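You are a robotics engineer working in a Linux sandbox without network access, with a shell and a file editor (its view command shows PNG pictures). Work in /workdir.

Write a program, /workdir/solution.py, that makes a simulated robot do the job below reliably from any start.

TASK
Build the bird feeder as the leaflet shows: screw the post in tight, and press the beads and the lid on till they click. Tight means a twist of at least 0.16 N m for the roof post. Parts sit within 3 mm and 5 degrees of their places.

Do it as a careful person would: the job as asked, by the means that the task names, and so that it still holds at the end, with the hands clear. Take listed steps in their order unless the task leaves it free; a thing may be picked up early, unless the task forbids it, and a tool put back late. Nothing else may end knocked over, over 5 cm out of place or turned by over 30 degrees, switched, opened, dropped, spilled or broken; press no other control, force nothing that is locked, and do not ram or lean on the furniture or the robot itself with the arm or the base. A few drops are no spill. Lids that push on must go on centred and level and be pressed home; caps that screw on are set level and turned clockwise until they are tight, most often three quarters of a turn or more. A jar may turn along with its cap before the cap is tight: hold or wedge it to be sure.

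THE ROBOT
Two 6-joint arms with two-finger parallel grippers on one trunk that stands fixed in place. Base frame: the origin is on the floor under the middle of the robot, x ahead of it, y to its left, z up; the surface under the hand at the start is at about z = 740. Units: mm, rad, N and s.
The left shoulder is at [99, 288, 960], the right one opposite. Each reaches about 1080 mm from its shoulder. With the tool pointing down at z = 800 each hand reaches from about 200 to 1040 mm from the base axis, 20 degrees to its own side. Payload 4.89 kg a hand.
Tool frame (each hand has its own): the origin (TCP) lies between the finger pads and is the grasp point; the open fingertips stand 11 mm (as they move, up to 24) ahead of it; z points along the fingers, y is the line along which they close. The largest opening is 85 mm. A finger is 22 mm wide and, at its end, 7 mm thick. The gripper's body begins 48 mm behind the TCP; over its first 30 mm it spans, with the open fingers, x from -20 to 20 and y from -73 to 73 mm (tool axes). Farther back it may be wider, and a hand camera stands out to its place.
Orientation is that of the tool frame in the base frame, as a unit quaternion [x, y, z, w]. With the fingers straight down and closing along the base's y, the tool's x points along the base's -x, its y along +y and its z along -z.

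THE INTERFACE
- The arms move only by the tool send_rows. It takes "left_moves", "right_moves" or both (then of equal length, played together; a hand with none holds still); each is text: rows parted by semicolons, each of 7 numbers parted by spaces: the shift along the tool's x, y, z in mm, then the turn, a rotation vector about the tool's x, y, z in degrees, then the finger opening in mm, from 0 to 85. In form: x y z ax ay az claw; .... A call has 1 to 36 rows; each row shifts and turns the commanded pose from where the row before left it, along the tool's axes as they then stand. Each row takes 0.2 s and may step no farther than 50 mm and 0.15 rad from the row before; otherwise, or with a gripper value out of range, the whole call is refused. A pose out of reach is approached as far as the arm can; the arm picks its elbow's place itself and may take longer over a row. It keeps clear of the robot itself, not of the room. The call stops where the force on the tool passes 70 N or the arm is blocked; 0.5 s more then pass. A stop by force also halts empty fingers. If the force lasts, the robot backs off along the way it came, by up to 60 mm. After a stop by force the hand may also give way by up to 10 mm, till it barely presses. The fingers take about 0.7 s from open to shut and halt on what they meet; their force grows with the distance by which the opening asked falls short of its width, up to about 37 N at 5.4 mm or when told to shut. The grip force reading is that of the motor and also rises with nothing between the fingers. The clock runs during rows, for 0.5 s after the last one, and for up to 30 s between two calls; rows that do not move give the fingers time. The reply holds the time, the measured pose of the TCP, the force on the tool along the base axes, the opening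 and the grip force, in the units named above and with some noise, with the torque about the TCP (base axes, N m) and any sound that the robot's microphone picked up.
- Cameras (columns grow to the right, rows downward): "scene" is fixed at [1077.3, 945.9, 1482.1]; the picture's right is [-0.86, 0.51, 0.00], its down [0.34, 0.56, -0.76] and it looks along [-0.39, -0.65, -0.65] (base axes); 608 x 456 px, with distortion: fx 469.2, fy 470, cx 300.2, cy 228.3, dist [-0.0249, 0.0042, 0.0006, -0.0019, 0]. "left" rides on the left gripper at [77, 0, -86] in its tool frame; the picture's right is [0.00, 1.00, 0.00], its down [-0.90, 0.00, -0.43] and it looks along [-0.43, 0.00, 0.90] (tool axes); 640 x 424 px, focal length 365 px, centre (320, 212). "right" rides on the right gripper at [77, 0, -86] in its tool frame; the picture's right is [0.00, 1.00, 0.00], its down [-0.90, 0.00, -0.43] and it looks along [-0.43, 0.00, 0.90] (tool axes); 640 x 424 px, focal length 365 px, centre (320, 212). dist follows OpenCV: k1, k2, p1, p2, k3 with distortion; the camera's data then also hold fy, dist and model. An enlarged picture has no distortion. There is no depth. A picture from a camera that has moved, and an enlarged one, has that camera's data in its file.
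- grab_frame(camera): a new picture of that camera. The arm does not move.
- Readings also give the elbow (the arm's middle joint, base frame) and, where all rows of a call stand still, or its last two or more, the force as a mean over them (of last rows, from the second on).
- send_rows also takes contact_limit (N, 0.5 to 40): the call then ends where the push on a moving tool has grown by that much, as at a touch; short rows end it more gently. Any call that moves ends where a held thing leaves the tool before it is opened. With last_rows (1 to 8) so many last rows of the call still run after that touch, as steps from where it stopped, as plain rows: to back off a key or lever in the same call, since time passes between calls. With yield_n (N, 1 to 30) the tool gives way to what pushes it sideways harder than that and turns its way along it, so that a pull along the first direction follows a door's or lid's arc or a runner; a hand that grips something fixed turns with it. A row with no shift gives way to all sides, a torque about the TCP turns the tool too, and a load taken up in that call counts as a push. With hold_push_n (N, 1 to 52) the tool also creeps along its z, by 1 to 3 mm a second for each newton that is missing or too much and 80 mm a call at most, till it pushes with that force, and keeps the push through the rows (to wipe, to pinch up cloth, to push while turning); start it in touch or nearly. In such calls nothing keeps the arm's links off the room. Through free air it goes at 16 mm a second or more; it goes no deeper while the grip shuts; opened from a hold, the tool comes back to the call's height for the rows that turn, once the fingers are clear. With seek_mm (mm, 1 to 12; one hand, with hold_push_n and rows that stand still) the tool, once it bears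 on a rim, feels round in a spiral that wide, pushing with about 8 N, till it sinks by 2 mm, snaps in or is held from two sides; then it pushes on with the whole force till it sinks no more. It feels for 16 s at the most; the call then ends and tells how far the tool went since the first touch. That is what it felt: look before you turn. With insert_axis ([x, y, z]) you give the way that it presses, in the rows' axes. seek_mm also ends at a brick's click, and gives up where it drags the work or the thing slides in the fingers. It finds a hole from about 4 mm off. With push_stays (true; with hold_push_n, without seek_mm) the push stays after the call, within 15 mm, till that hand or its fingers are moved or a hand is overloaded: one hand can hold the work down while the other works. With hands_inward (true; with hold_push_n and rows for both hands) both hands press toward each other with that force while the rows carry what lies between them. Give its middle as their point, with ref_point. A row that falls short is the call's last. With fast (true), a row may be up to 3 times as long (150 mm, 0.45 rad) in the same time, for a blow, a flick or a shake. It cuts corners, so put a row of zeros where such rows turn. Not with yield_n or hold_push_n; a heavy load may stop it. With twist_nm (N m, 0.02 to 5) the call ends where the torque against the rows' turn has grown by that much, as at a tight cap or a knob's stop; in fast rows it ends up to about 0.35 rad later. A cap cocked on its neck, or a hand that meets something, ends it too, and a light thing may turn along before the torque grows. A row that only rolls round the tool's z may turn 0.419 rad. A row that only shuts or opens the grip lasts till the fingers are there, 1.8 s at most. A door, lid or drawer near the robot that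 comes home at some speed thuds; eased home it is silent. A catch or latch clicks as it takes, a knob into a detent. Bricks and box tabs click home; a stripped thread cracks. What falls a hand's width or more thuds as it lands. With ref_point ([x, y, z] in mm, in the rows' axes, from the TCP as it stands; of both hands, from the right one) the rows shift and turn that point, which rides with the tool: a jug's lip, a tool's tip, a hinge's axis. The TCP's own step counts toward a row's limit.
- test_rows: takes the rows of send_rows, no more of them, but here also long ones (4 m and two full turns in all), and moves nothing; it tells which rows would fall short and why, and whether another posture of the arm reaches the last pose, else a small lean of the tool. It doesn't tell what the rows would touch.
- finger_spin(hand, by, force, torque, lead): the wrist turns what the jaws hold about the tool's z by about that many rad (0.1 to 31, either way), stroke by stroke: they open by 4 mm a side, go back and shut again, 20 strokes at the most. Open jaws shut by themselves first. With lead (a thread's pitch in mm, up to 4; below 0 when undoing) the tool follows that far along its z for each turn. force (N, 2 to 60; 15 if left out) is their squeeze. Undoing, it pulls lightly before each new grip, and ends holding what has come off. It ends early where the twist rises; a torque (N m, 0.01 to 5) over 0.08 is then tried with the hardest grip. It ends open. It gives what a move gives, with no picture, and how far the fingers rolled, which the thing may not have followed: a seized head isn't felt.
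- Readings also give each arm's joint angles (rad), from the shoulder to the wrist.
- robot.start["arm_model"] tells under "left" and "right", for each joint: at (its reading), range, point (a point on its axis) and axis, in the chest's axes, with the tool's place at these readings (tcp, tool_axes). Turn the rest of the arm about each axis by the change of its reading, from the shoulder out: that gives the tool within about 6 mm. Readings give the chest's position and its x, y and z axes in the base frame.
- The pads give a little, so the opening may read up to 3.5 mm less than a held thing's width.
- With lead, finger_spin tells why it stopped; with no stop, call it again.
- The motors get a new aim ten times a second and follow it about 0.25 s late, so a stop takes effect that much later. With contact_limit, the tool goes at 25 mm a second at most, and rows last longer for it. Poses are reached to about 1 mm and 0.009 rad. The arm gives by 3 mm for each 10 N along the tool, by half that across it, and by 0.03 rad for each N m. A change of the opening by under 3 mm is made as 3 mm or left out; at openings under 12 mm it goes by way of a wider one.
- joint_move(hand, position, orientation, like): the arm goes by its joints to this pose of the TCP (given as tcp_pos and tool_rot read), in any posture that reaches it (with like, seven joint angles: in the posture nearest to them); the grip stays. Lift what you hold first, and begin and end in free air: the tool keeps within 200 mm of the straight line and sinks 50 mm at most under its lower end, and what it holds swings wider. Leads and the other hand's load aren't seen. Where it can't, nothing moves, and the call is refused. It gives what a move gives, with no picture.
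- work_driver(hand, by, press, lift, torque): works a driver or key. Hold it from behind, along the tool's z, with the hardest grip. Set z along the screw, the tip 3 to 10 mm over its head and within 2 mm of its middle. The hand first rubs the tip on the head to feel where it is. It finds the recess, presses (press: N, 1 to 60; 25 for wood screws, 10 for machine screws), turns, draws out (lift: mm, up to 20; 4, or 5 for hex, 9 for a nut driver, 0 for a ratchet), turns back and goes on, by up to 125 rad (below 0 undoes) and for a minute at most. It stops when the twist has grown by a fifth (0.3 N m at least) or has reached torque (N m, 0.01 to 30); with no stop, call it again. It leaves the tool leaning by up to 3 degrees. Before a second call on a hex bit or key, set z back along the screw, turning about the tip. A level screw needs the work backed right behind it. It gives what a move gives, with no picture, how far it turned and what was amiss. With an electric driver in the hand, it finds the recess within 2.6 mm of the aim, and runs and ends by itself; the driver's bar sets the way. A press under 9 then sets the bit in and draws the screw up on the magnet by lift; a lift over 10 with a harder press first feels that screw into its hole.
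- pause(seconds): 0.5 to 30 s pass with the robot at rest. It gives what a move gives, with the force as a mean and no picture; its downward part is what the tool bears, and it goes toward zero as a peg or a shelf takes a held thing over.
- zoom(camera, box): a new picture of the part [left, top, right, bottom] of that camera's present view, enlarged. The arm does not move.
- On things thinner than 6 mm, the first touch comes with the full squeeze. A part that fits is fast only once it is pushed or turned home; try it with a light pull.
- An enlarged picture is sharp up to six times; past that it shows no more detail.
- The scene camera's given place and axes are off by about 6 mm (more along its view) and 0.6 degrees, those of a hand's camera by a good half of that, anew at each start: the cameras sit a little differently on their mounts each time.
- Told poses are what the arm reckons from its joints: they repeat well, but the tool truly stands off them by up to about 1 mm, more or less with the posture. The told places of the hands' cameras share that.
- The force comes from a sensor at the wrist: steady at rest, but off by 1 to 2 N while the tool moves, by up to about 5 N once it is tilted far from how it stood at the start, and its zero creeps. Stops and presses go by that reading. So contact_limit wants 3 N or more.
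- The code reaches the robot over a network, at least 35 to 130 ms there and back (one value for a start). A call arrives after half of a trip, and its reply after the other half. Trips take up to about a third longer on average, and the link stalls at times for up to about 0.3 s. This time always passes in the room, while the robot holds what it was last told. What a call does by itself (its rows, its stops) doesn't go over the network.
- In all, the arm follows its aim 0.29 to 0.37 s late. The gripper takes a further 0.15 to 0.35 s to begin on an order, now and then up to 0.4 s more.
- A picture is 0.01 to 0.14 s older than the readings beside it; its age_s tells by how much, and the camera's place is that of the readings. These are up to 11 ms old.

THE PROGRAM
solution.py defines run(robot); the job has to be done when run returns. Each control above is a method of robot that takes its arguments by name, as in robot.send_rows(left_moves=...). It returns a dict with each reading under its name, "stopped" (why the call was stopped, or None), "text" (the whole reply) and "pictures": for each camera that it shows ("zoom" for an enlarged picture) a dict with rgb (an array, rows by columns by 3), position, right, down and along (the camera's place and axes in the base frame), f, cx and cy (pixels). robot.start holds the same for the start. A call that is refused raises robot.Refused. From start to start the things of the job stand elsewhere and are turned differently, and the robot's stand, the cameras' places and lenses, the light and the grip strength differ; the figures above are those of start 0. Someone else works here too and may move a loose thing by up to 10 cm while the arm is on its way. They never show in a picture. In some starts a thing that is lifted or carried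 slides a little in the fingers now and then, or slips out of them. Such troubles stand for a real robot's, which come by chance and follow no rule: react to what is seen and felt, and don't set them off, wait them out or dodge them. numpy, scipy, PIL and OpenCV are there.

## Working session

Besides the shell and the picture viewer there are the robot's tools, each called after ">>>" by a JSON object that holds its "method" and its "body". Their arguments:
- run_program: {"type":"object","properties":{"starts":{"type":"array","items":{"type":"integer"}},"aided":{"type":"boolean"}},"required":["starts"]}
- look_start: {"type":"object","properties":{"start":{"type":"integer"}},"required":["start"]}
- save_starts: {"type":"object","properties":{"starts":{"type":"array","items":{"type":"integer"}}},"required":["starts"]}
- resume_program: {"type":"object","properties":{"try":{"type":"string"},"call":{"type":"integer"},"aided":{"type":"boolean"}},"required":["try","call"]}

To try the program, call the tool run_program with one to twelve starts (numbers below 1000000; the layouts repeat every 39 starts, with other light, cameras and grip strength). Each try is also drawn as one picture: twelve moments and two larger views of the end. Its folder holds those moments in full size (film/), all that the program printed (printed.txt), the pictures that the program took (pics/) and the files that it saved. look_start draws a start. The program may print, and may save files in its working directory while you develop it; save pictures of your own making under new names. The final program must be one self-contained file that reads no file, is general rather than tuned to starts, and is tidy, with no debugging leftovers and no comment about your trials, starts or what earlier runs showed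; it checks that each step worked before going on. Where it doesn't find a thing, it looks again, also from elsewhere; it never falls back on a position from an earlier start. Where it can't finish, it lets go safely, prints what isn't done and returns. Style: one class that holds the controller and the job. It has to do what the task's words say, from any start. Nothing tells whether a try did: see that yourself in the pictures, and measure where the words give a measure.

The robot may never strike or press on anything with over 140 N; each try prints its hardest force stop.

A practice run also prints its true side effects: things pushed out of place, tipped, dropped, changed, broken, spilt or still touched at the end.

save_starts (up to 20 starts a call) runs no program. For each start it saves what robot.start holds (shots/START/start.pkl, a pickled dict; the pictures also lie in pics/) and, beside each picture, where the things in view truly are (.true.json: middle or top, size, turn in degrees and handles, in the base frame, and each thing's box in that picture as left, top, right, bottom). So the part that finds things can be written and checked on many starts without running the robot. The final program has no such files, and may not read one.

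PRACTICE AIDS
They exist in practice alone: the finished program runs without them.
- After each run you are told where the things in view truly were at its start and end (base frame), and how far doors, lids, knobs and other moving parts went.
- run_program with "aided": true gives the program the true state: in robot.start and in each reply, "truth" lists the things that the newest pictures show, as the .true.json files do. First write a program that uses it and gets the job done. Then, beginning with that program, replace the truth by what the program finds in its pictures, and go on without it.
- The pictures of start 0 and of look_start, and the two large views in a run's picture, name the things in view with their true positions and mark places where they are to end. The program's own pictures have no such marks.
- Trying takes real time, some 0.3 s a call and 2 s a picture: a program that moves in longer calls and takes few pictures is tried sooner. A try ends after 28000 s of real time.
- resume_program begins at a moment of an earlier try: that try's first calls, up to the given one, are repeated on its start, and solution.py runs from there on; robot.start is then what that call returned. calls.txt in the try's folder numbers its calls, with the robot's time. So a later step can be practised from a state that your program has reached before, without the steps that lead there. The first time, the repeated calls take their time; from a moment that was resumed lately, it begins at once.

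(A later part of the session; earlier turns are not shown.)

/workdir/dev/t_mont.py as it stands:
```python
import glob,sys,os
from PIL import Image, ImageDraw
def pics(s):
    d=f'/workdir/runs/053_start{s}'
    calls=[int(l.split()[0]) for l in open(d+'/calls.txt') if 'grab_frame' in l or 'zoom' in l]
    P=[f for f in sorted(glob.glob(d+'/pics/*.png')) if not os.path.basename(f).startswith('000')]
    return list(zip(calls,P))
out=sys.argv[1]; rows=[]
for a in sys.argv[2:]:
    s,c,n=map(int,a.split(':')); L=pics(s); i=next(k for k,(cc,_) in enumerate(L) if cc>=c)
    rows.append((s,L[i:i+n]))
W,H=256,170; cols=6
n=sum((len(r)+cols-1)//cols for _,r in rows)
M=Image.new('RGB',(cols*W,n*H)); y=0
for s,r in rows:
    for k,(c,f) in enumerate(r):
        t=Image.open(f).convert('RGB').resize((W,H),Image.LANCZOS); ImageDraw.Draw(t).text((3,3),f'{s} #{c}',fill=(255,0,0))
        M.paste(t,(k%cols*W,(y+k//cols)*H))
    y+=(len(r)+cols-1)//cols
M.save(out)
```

View /workdir/tmp/ends_053.png

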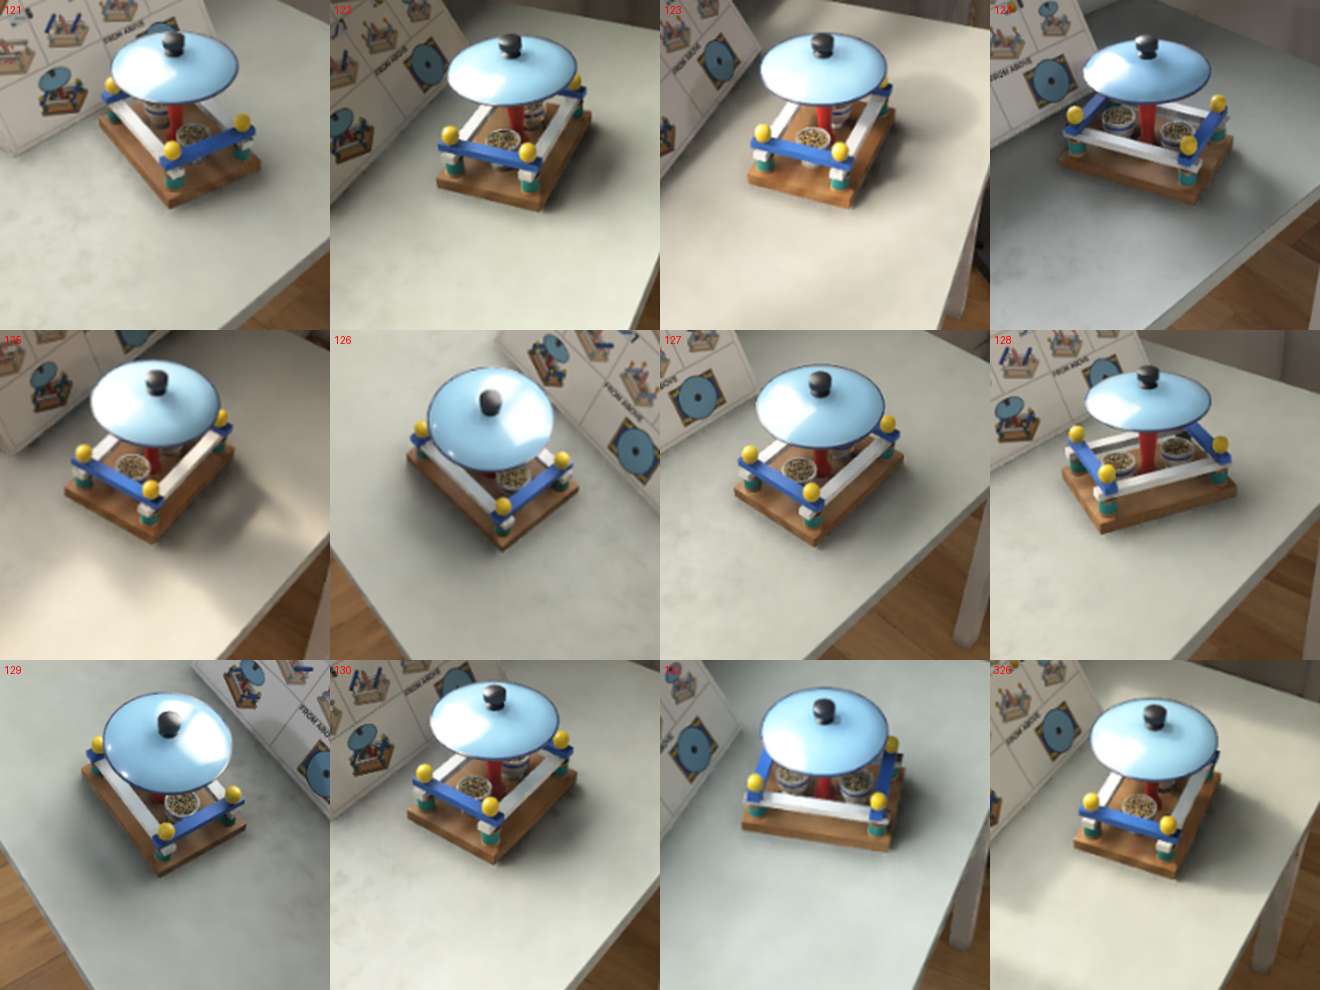

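View /workdir/tmp/m_a.png

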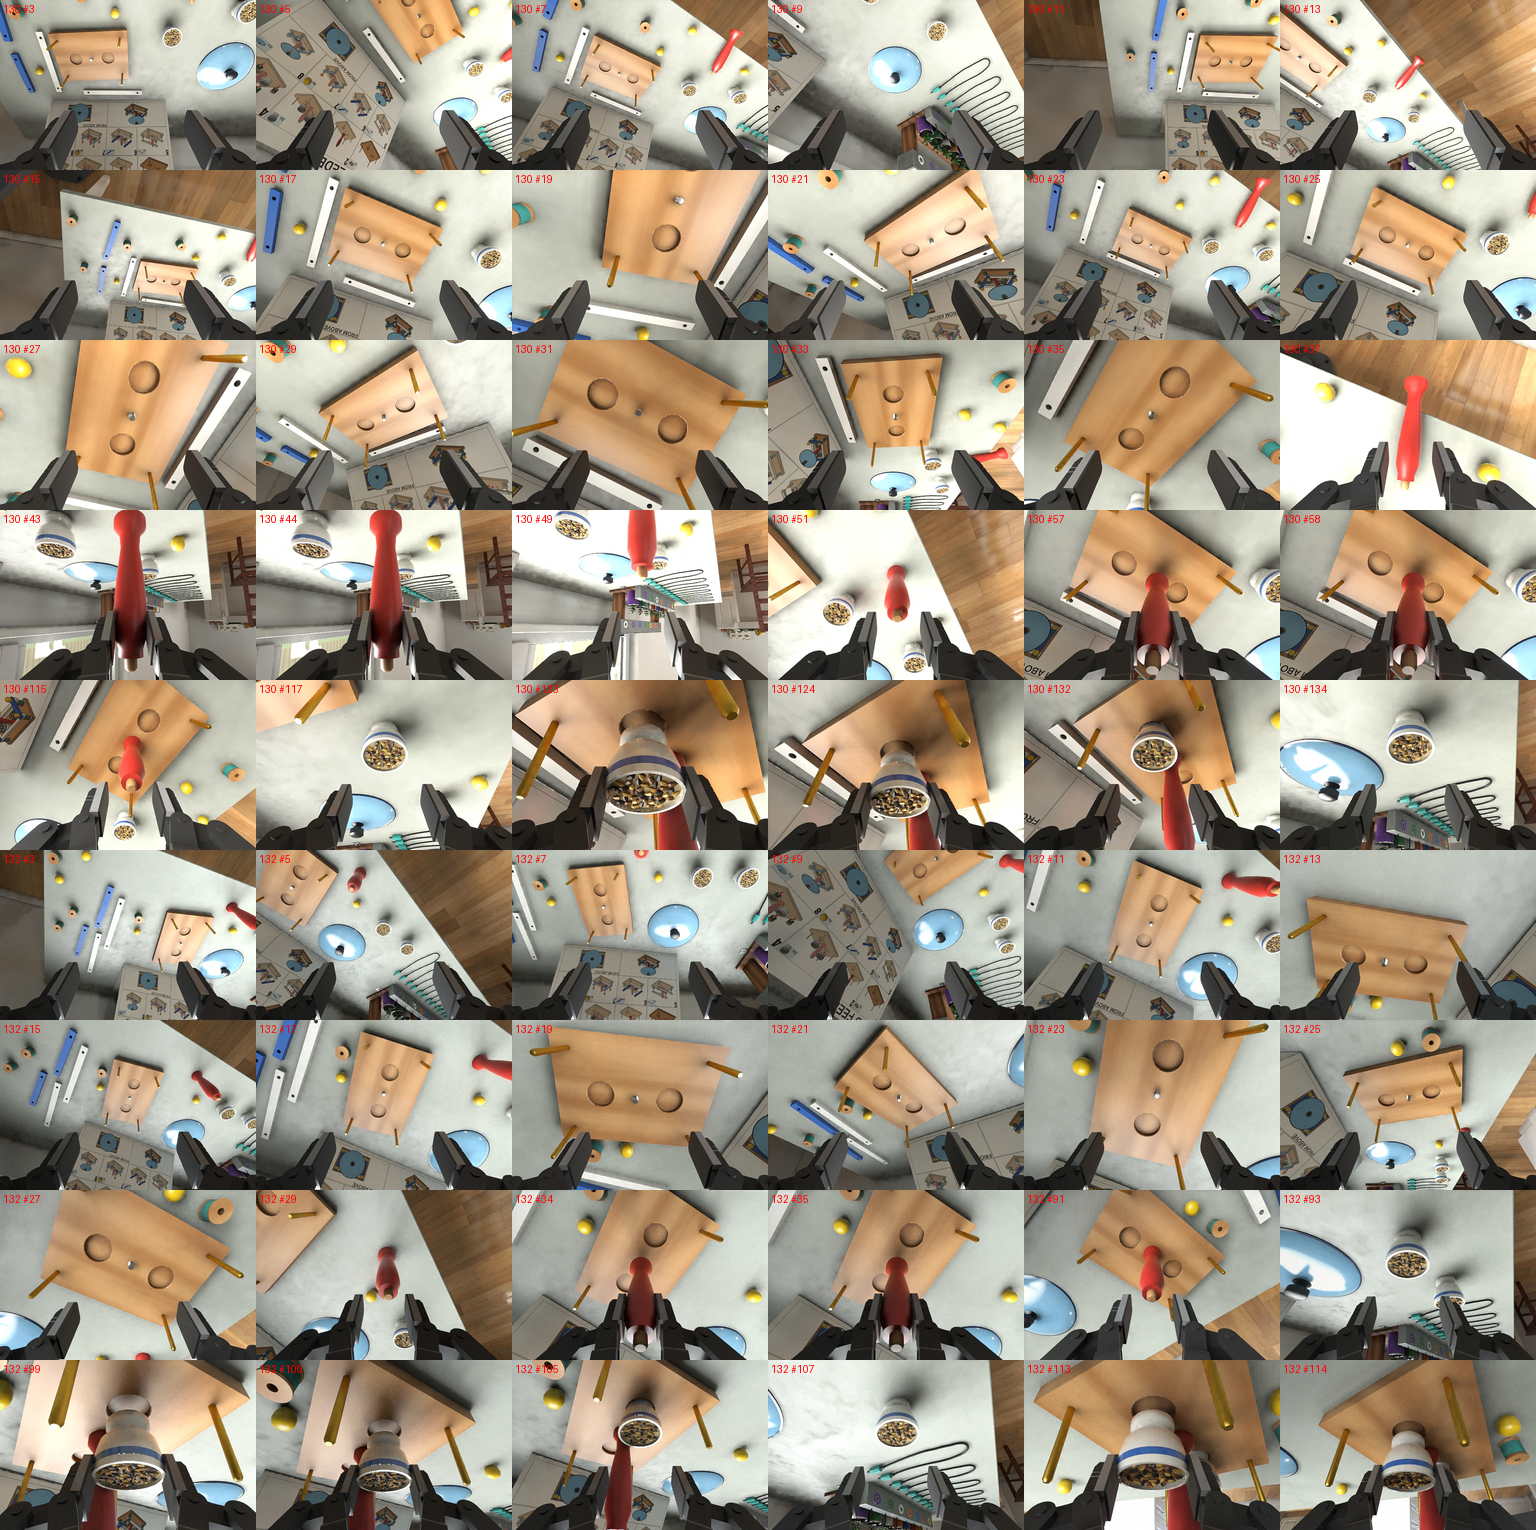

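```bash
cd /workdir && python3 dev/t_mont.py tmp/m_b.png 122:40:6 129:200:12 326:26:18 326:245:12 && sed -n 204,216p runs/053_start129/calls.txt; cmp solution.py tmp/final_candidate_2.py && cmp solution.py runs/053_start132/solution.py && echo same
```

```text
204 578.4 s send_rows
205 578.5 s grab_frame
206 582.9 s send_rows
207 584.2 s send_rows
208 585.5 s send_rows
209 586.9 s send_rows
210 588.4 s send_rows
211 593.8 s send_rows
212 593.9 s grab_frame
213 598.6 s send_rows
214 598.8 s grab_frame
215 603.6 s send_rows
216 603.7 s grab_frame
same
```

View /workdir/tmp/m_b.png

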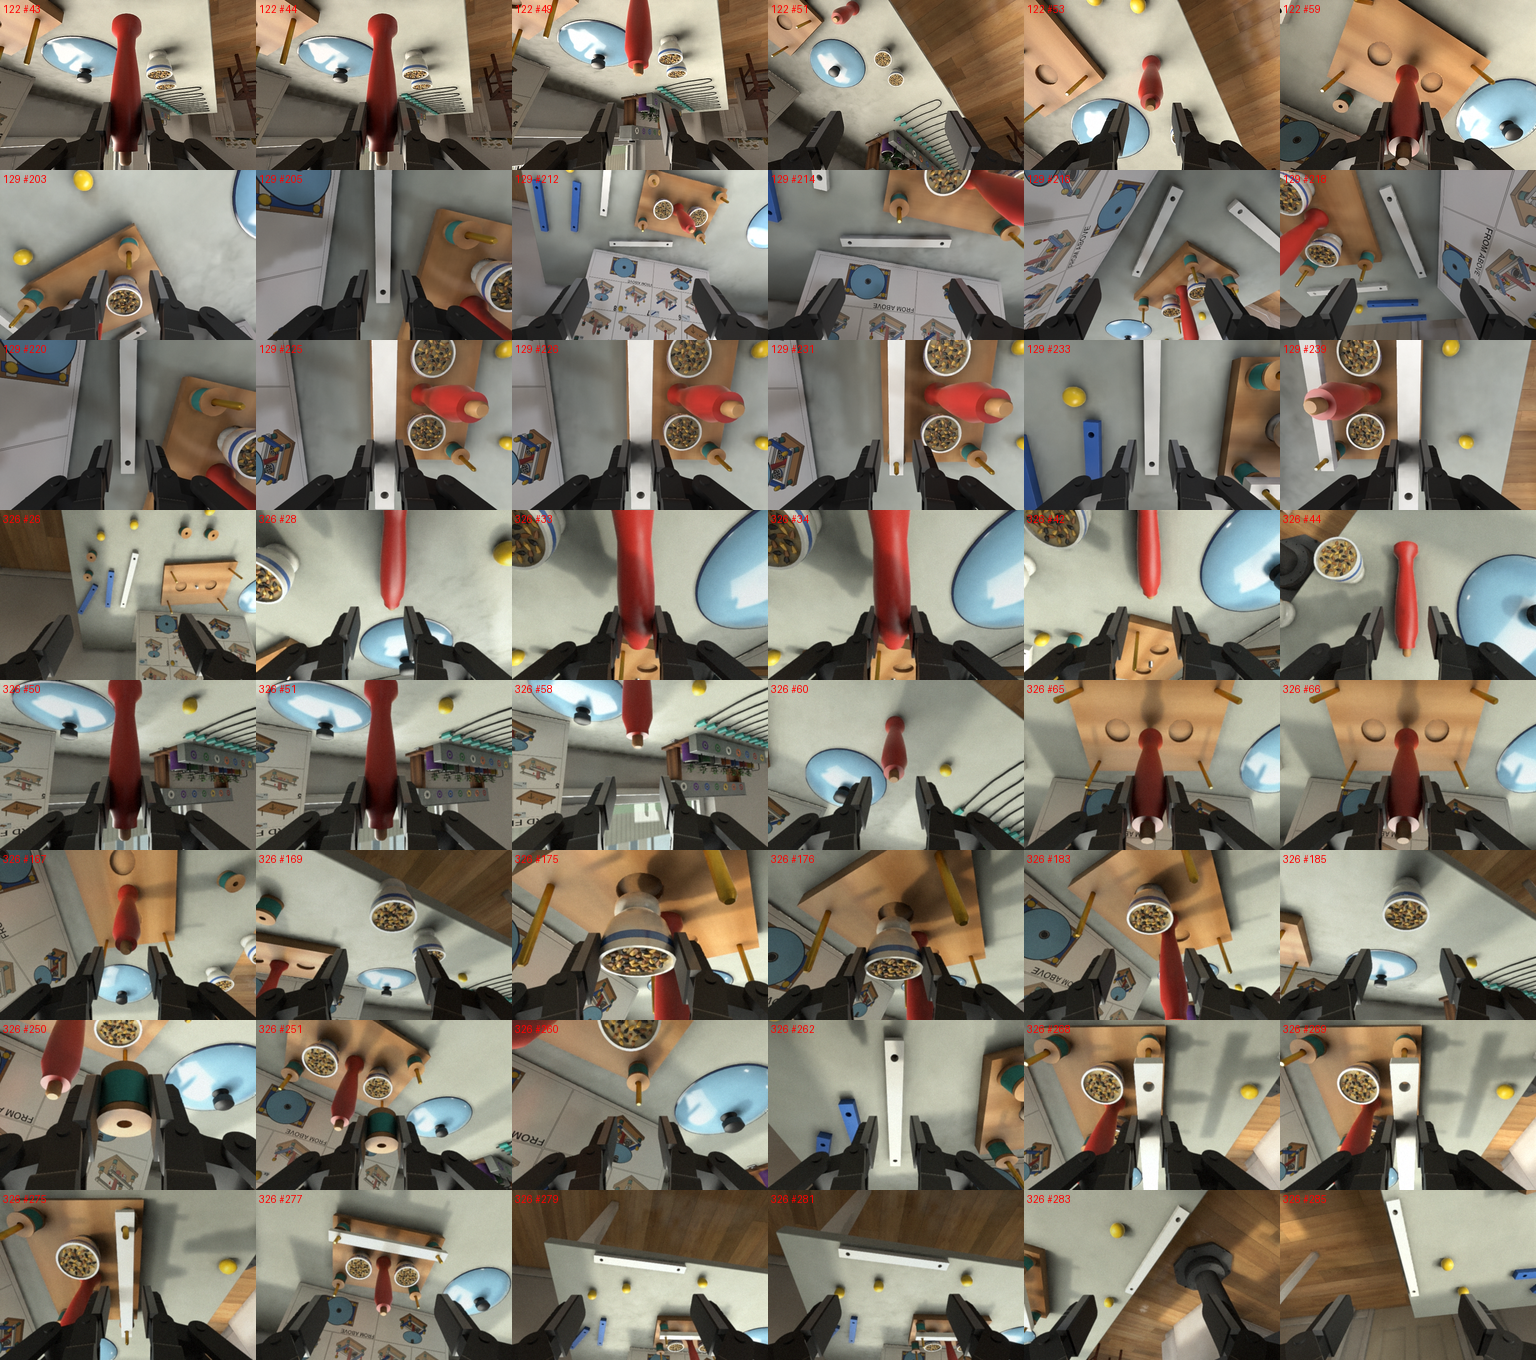

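View /workdir/runs/053_start124/film.png

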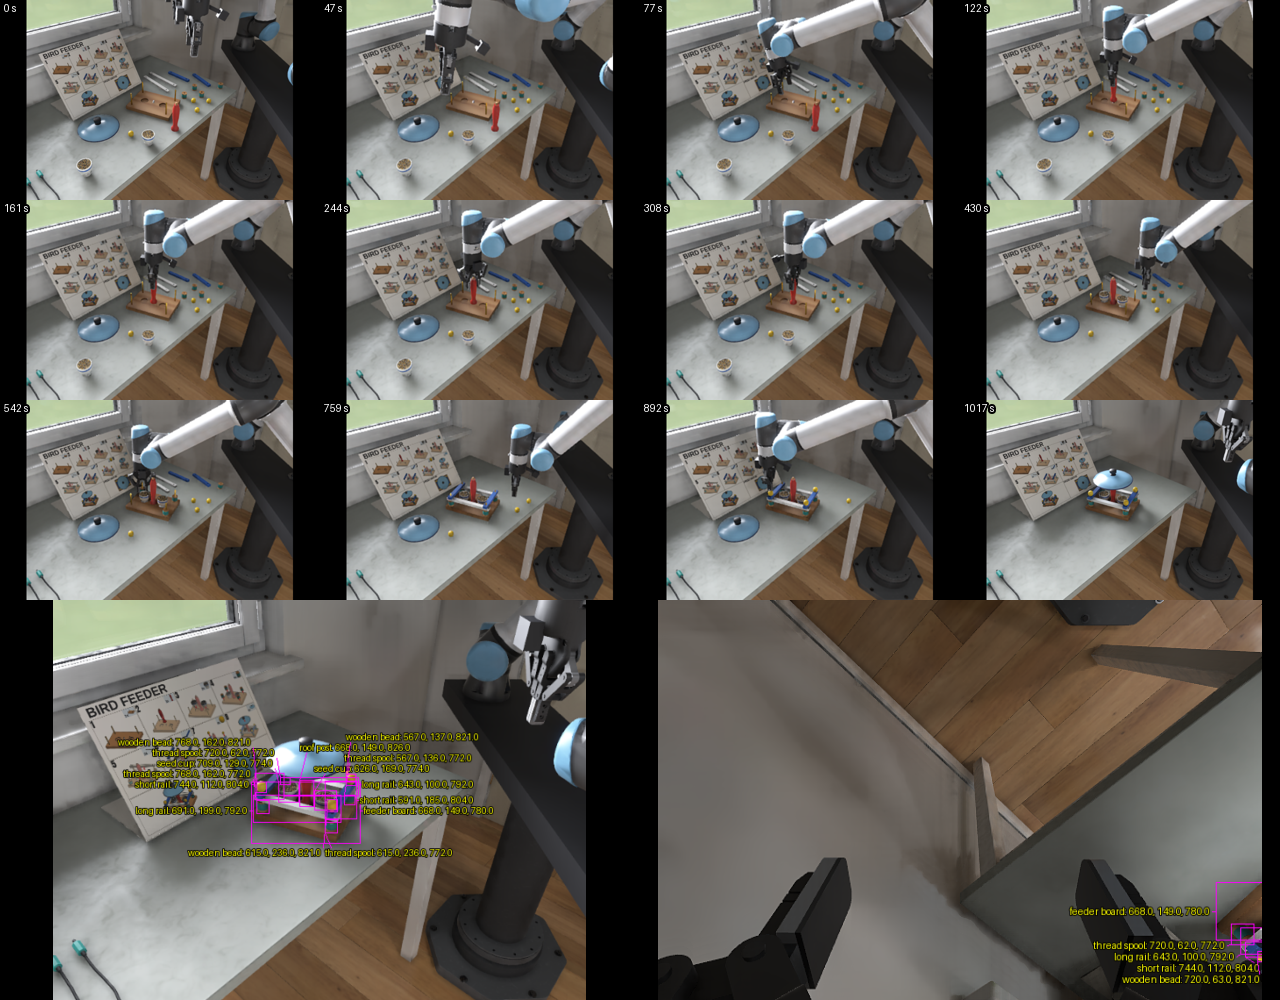

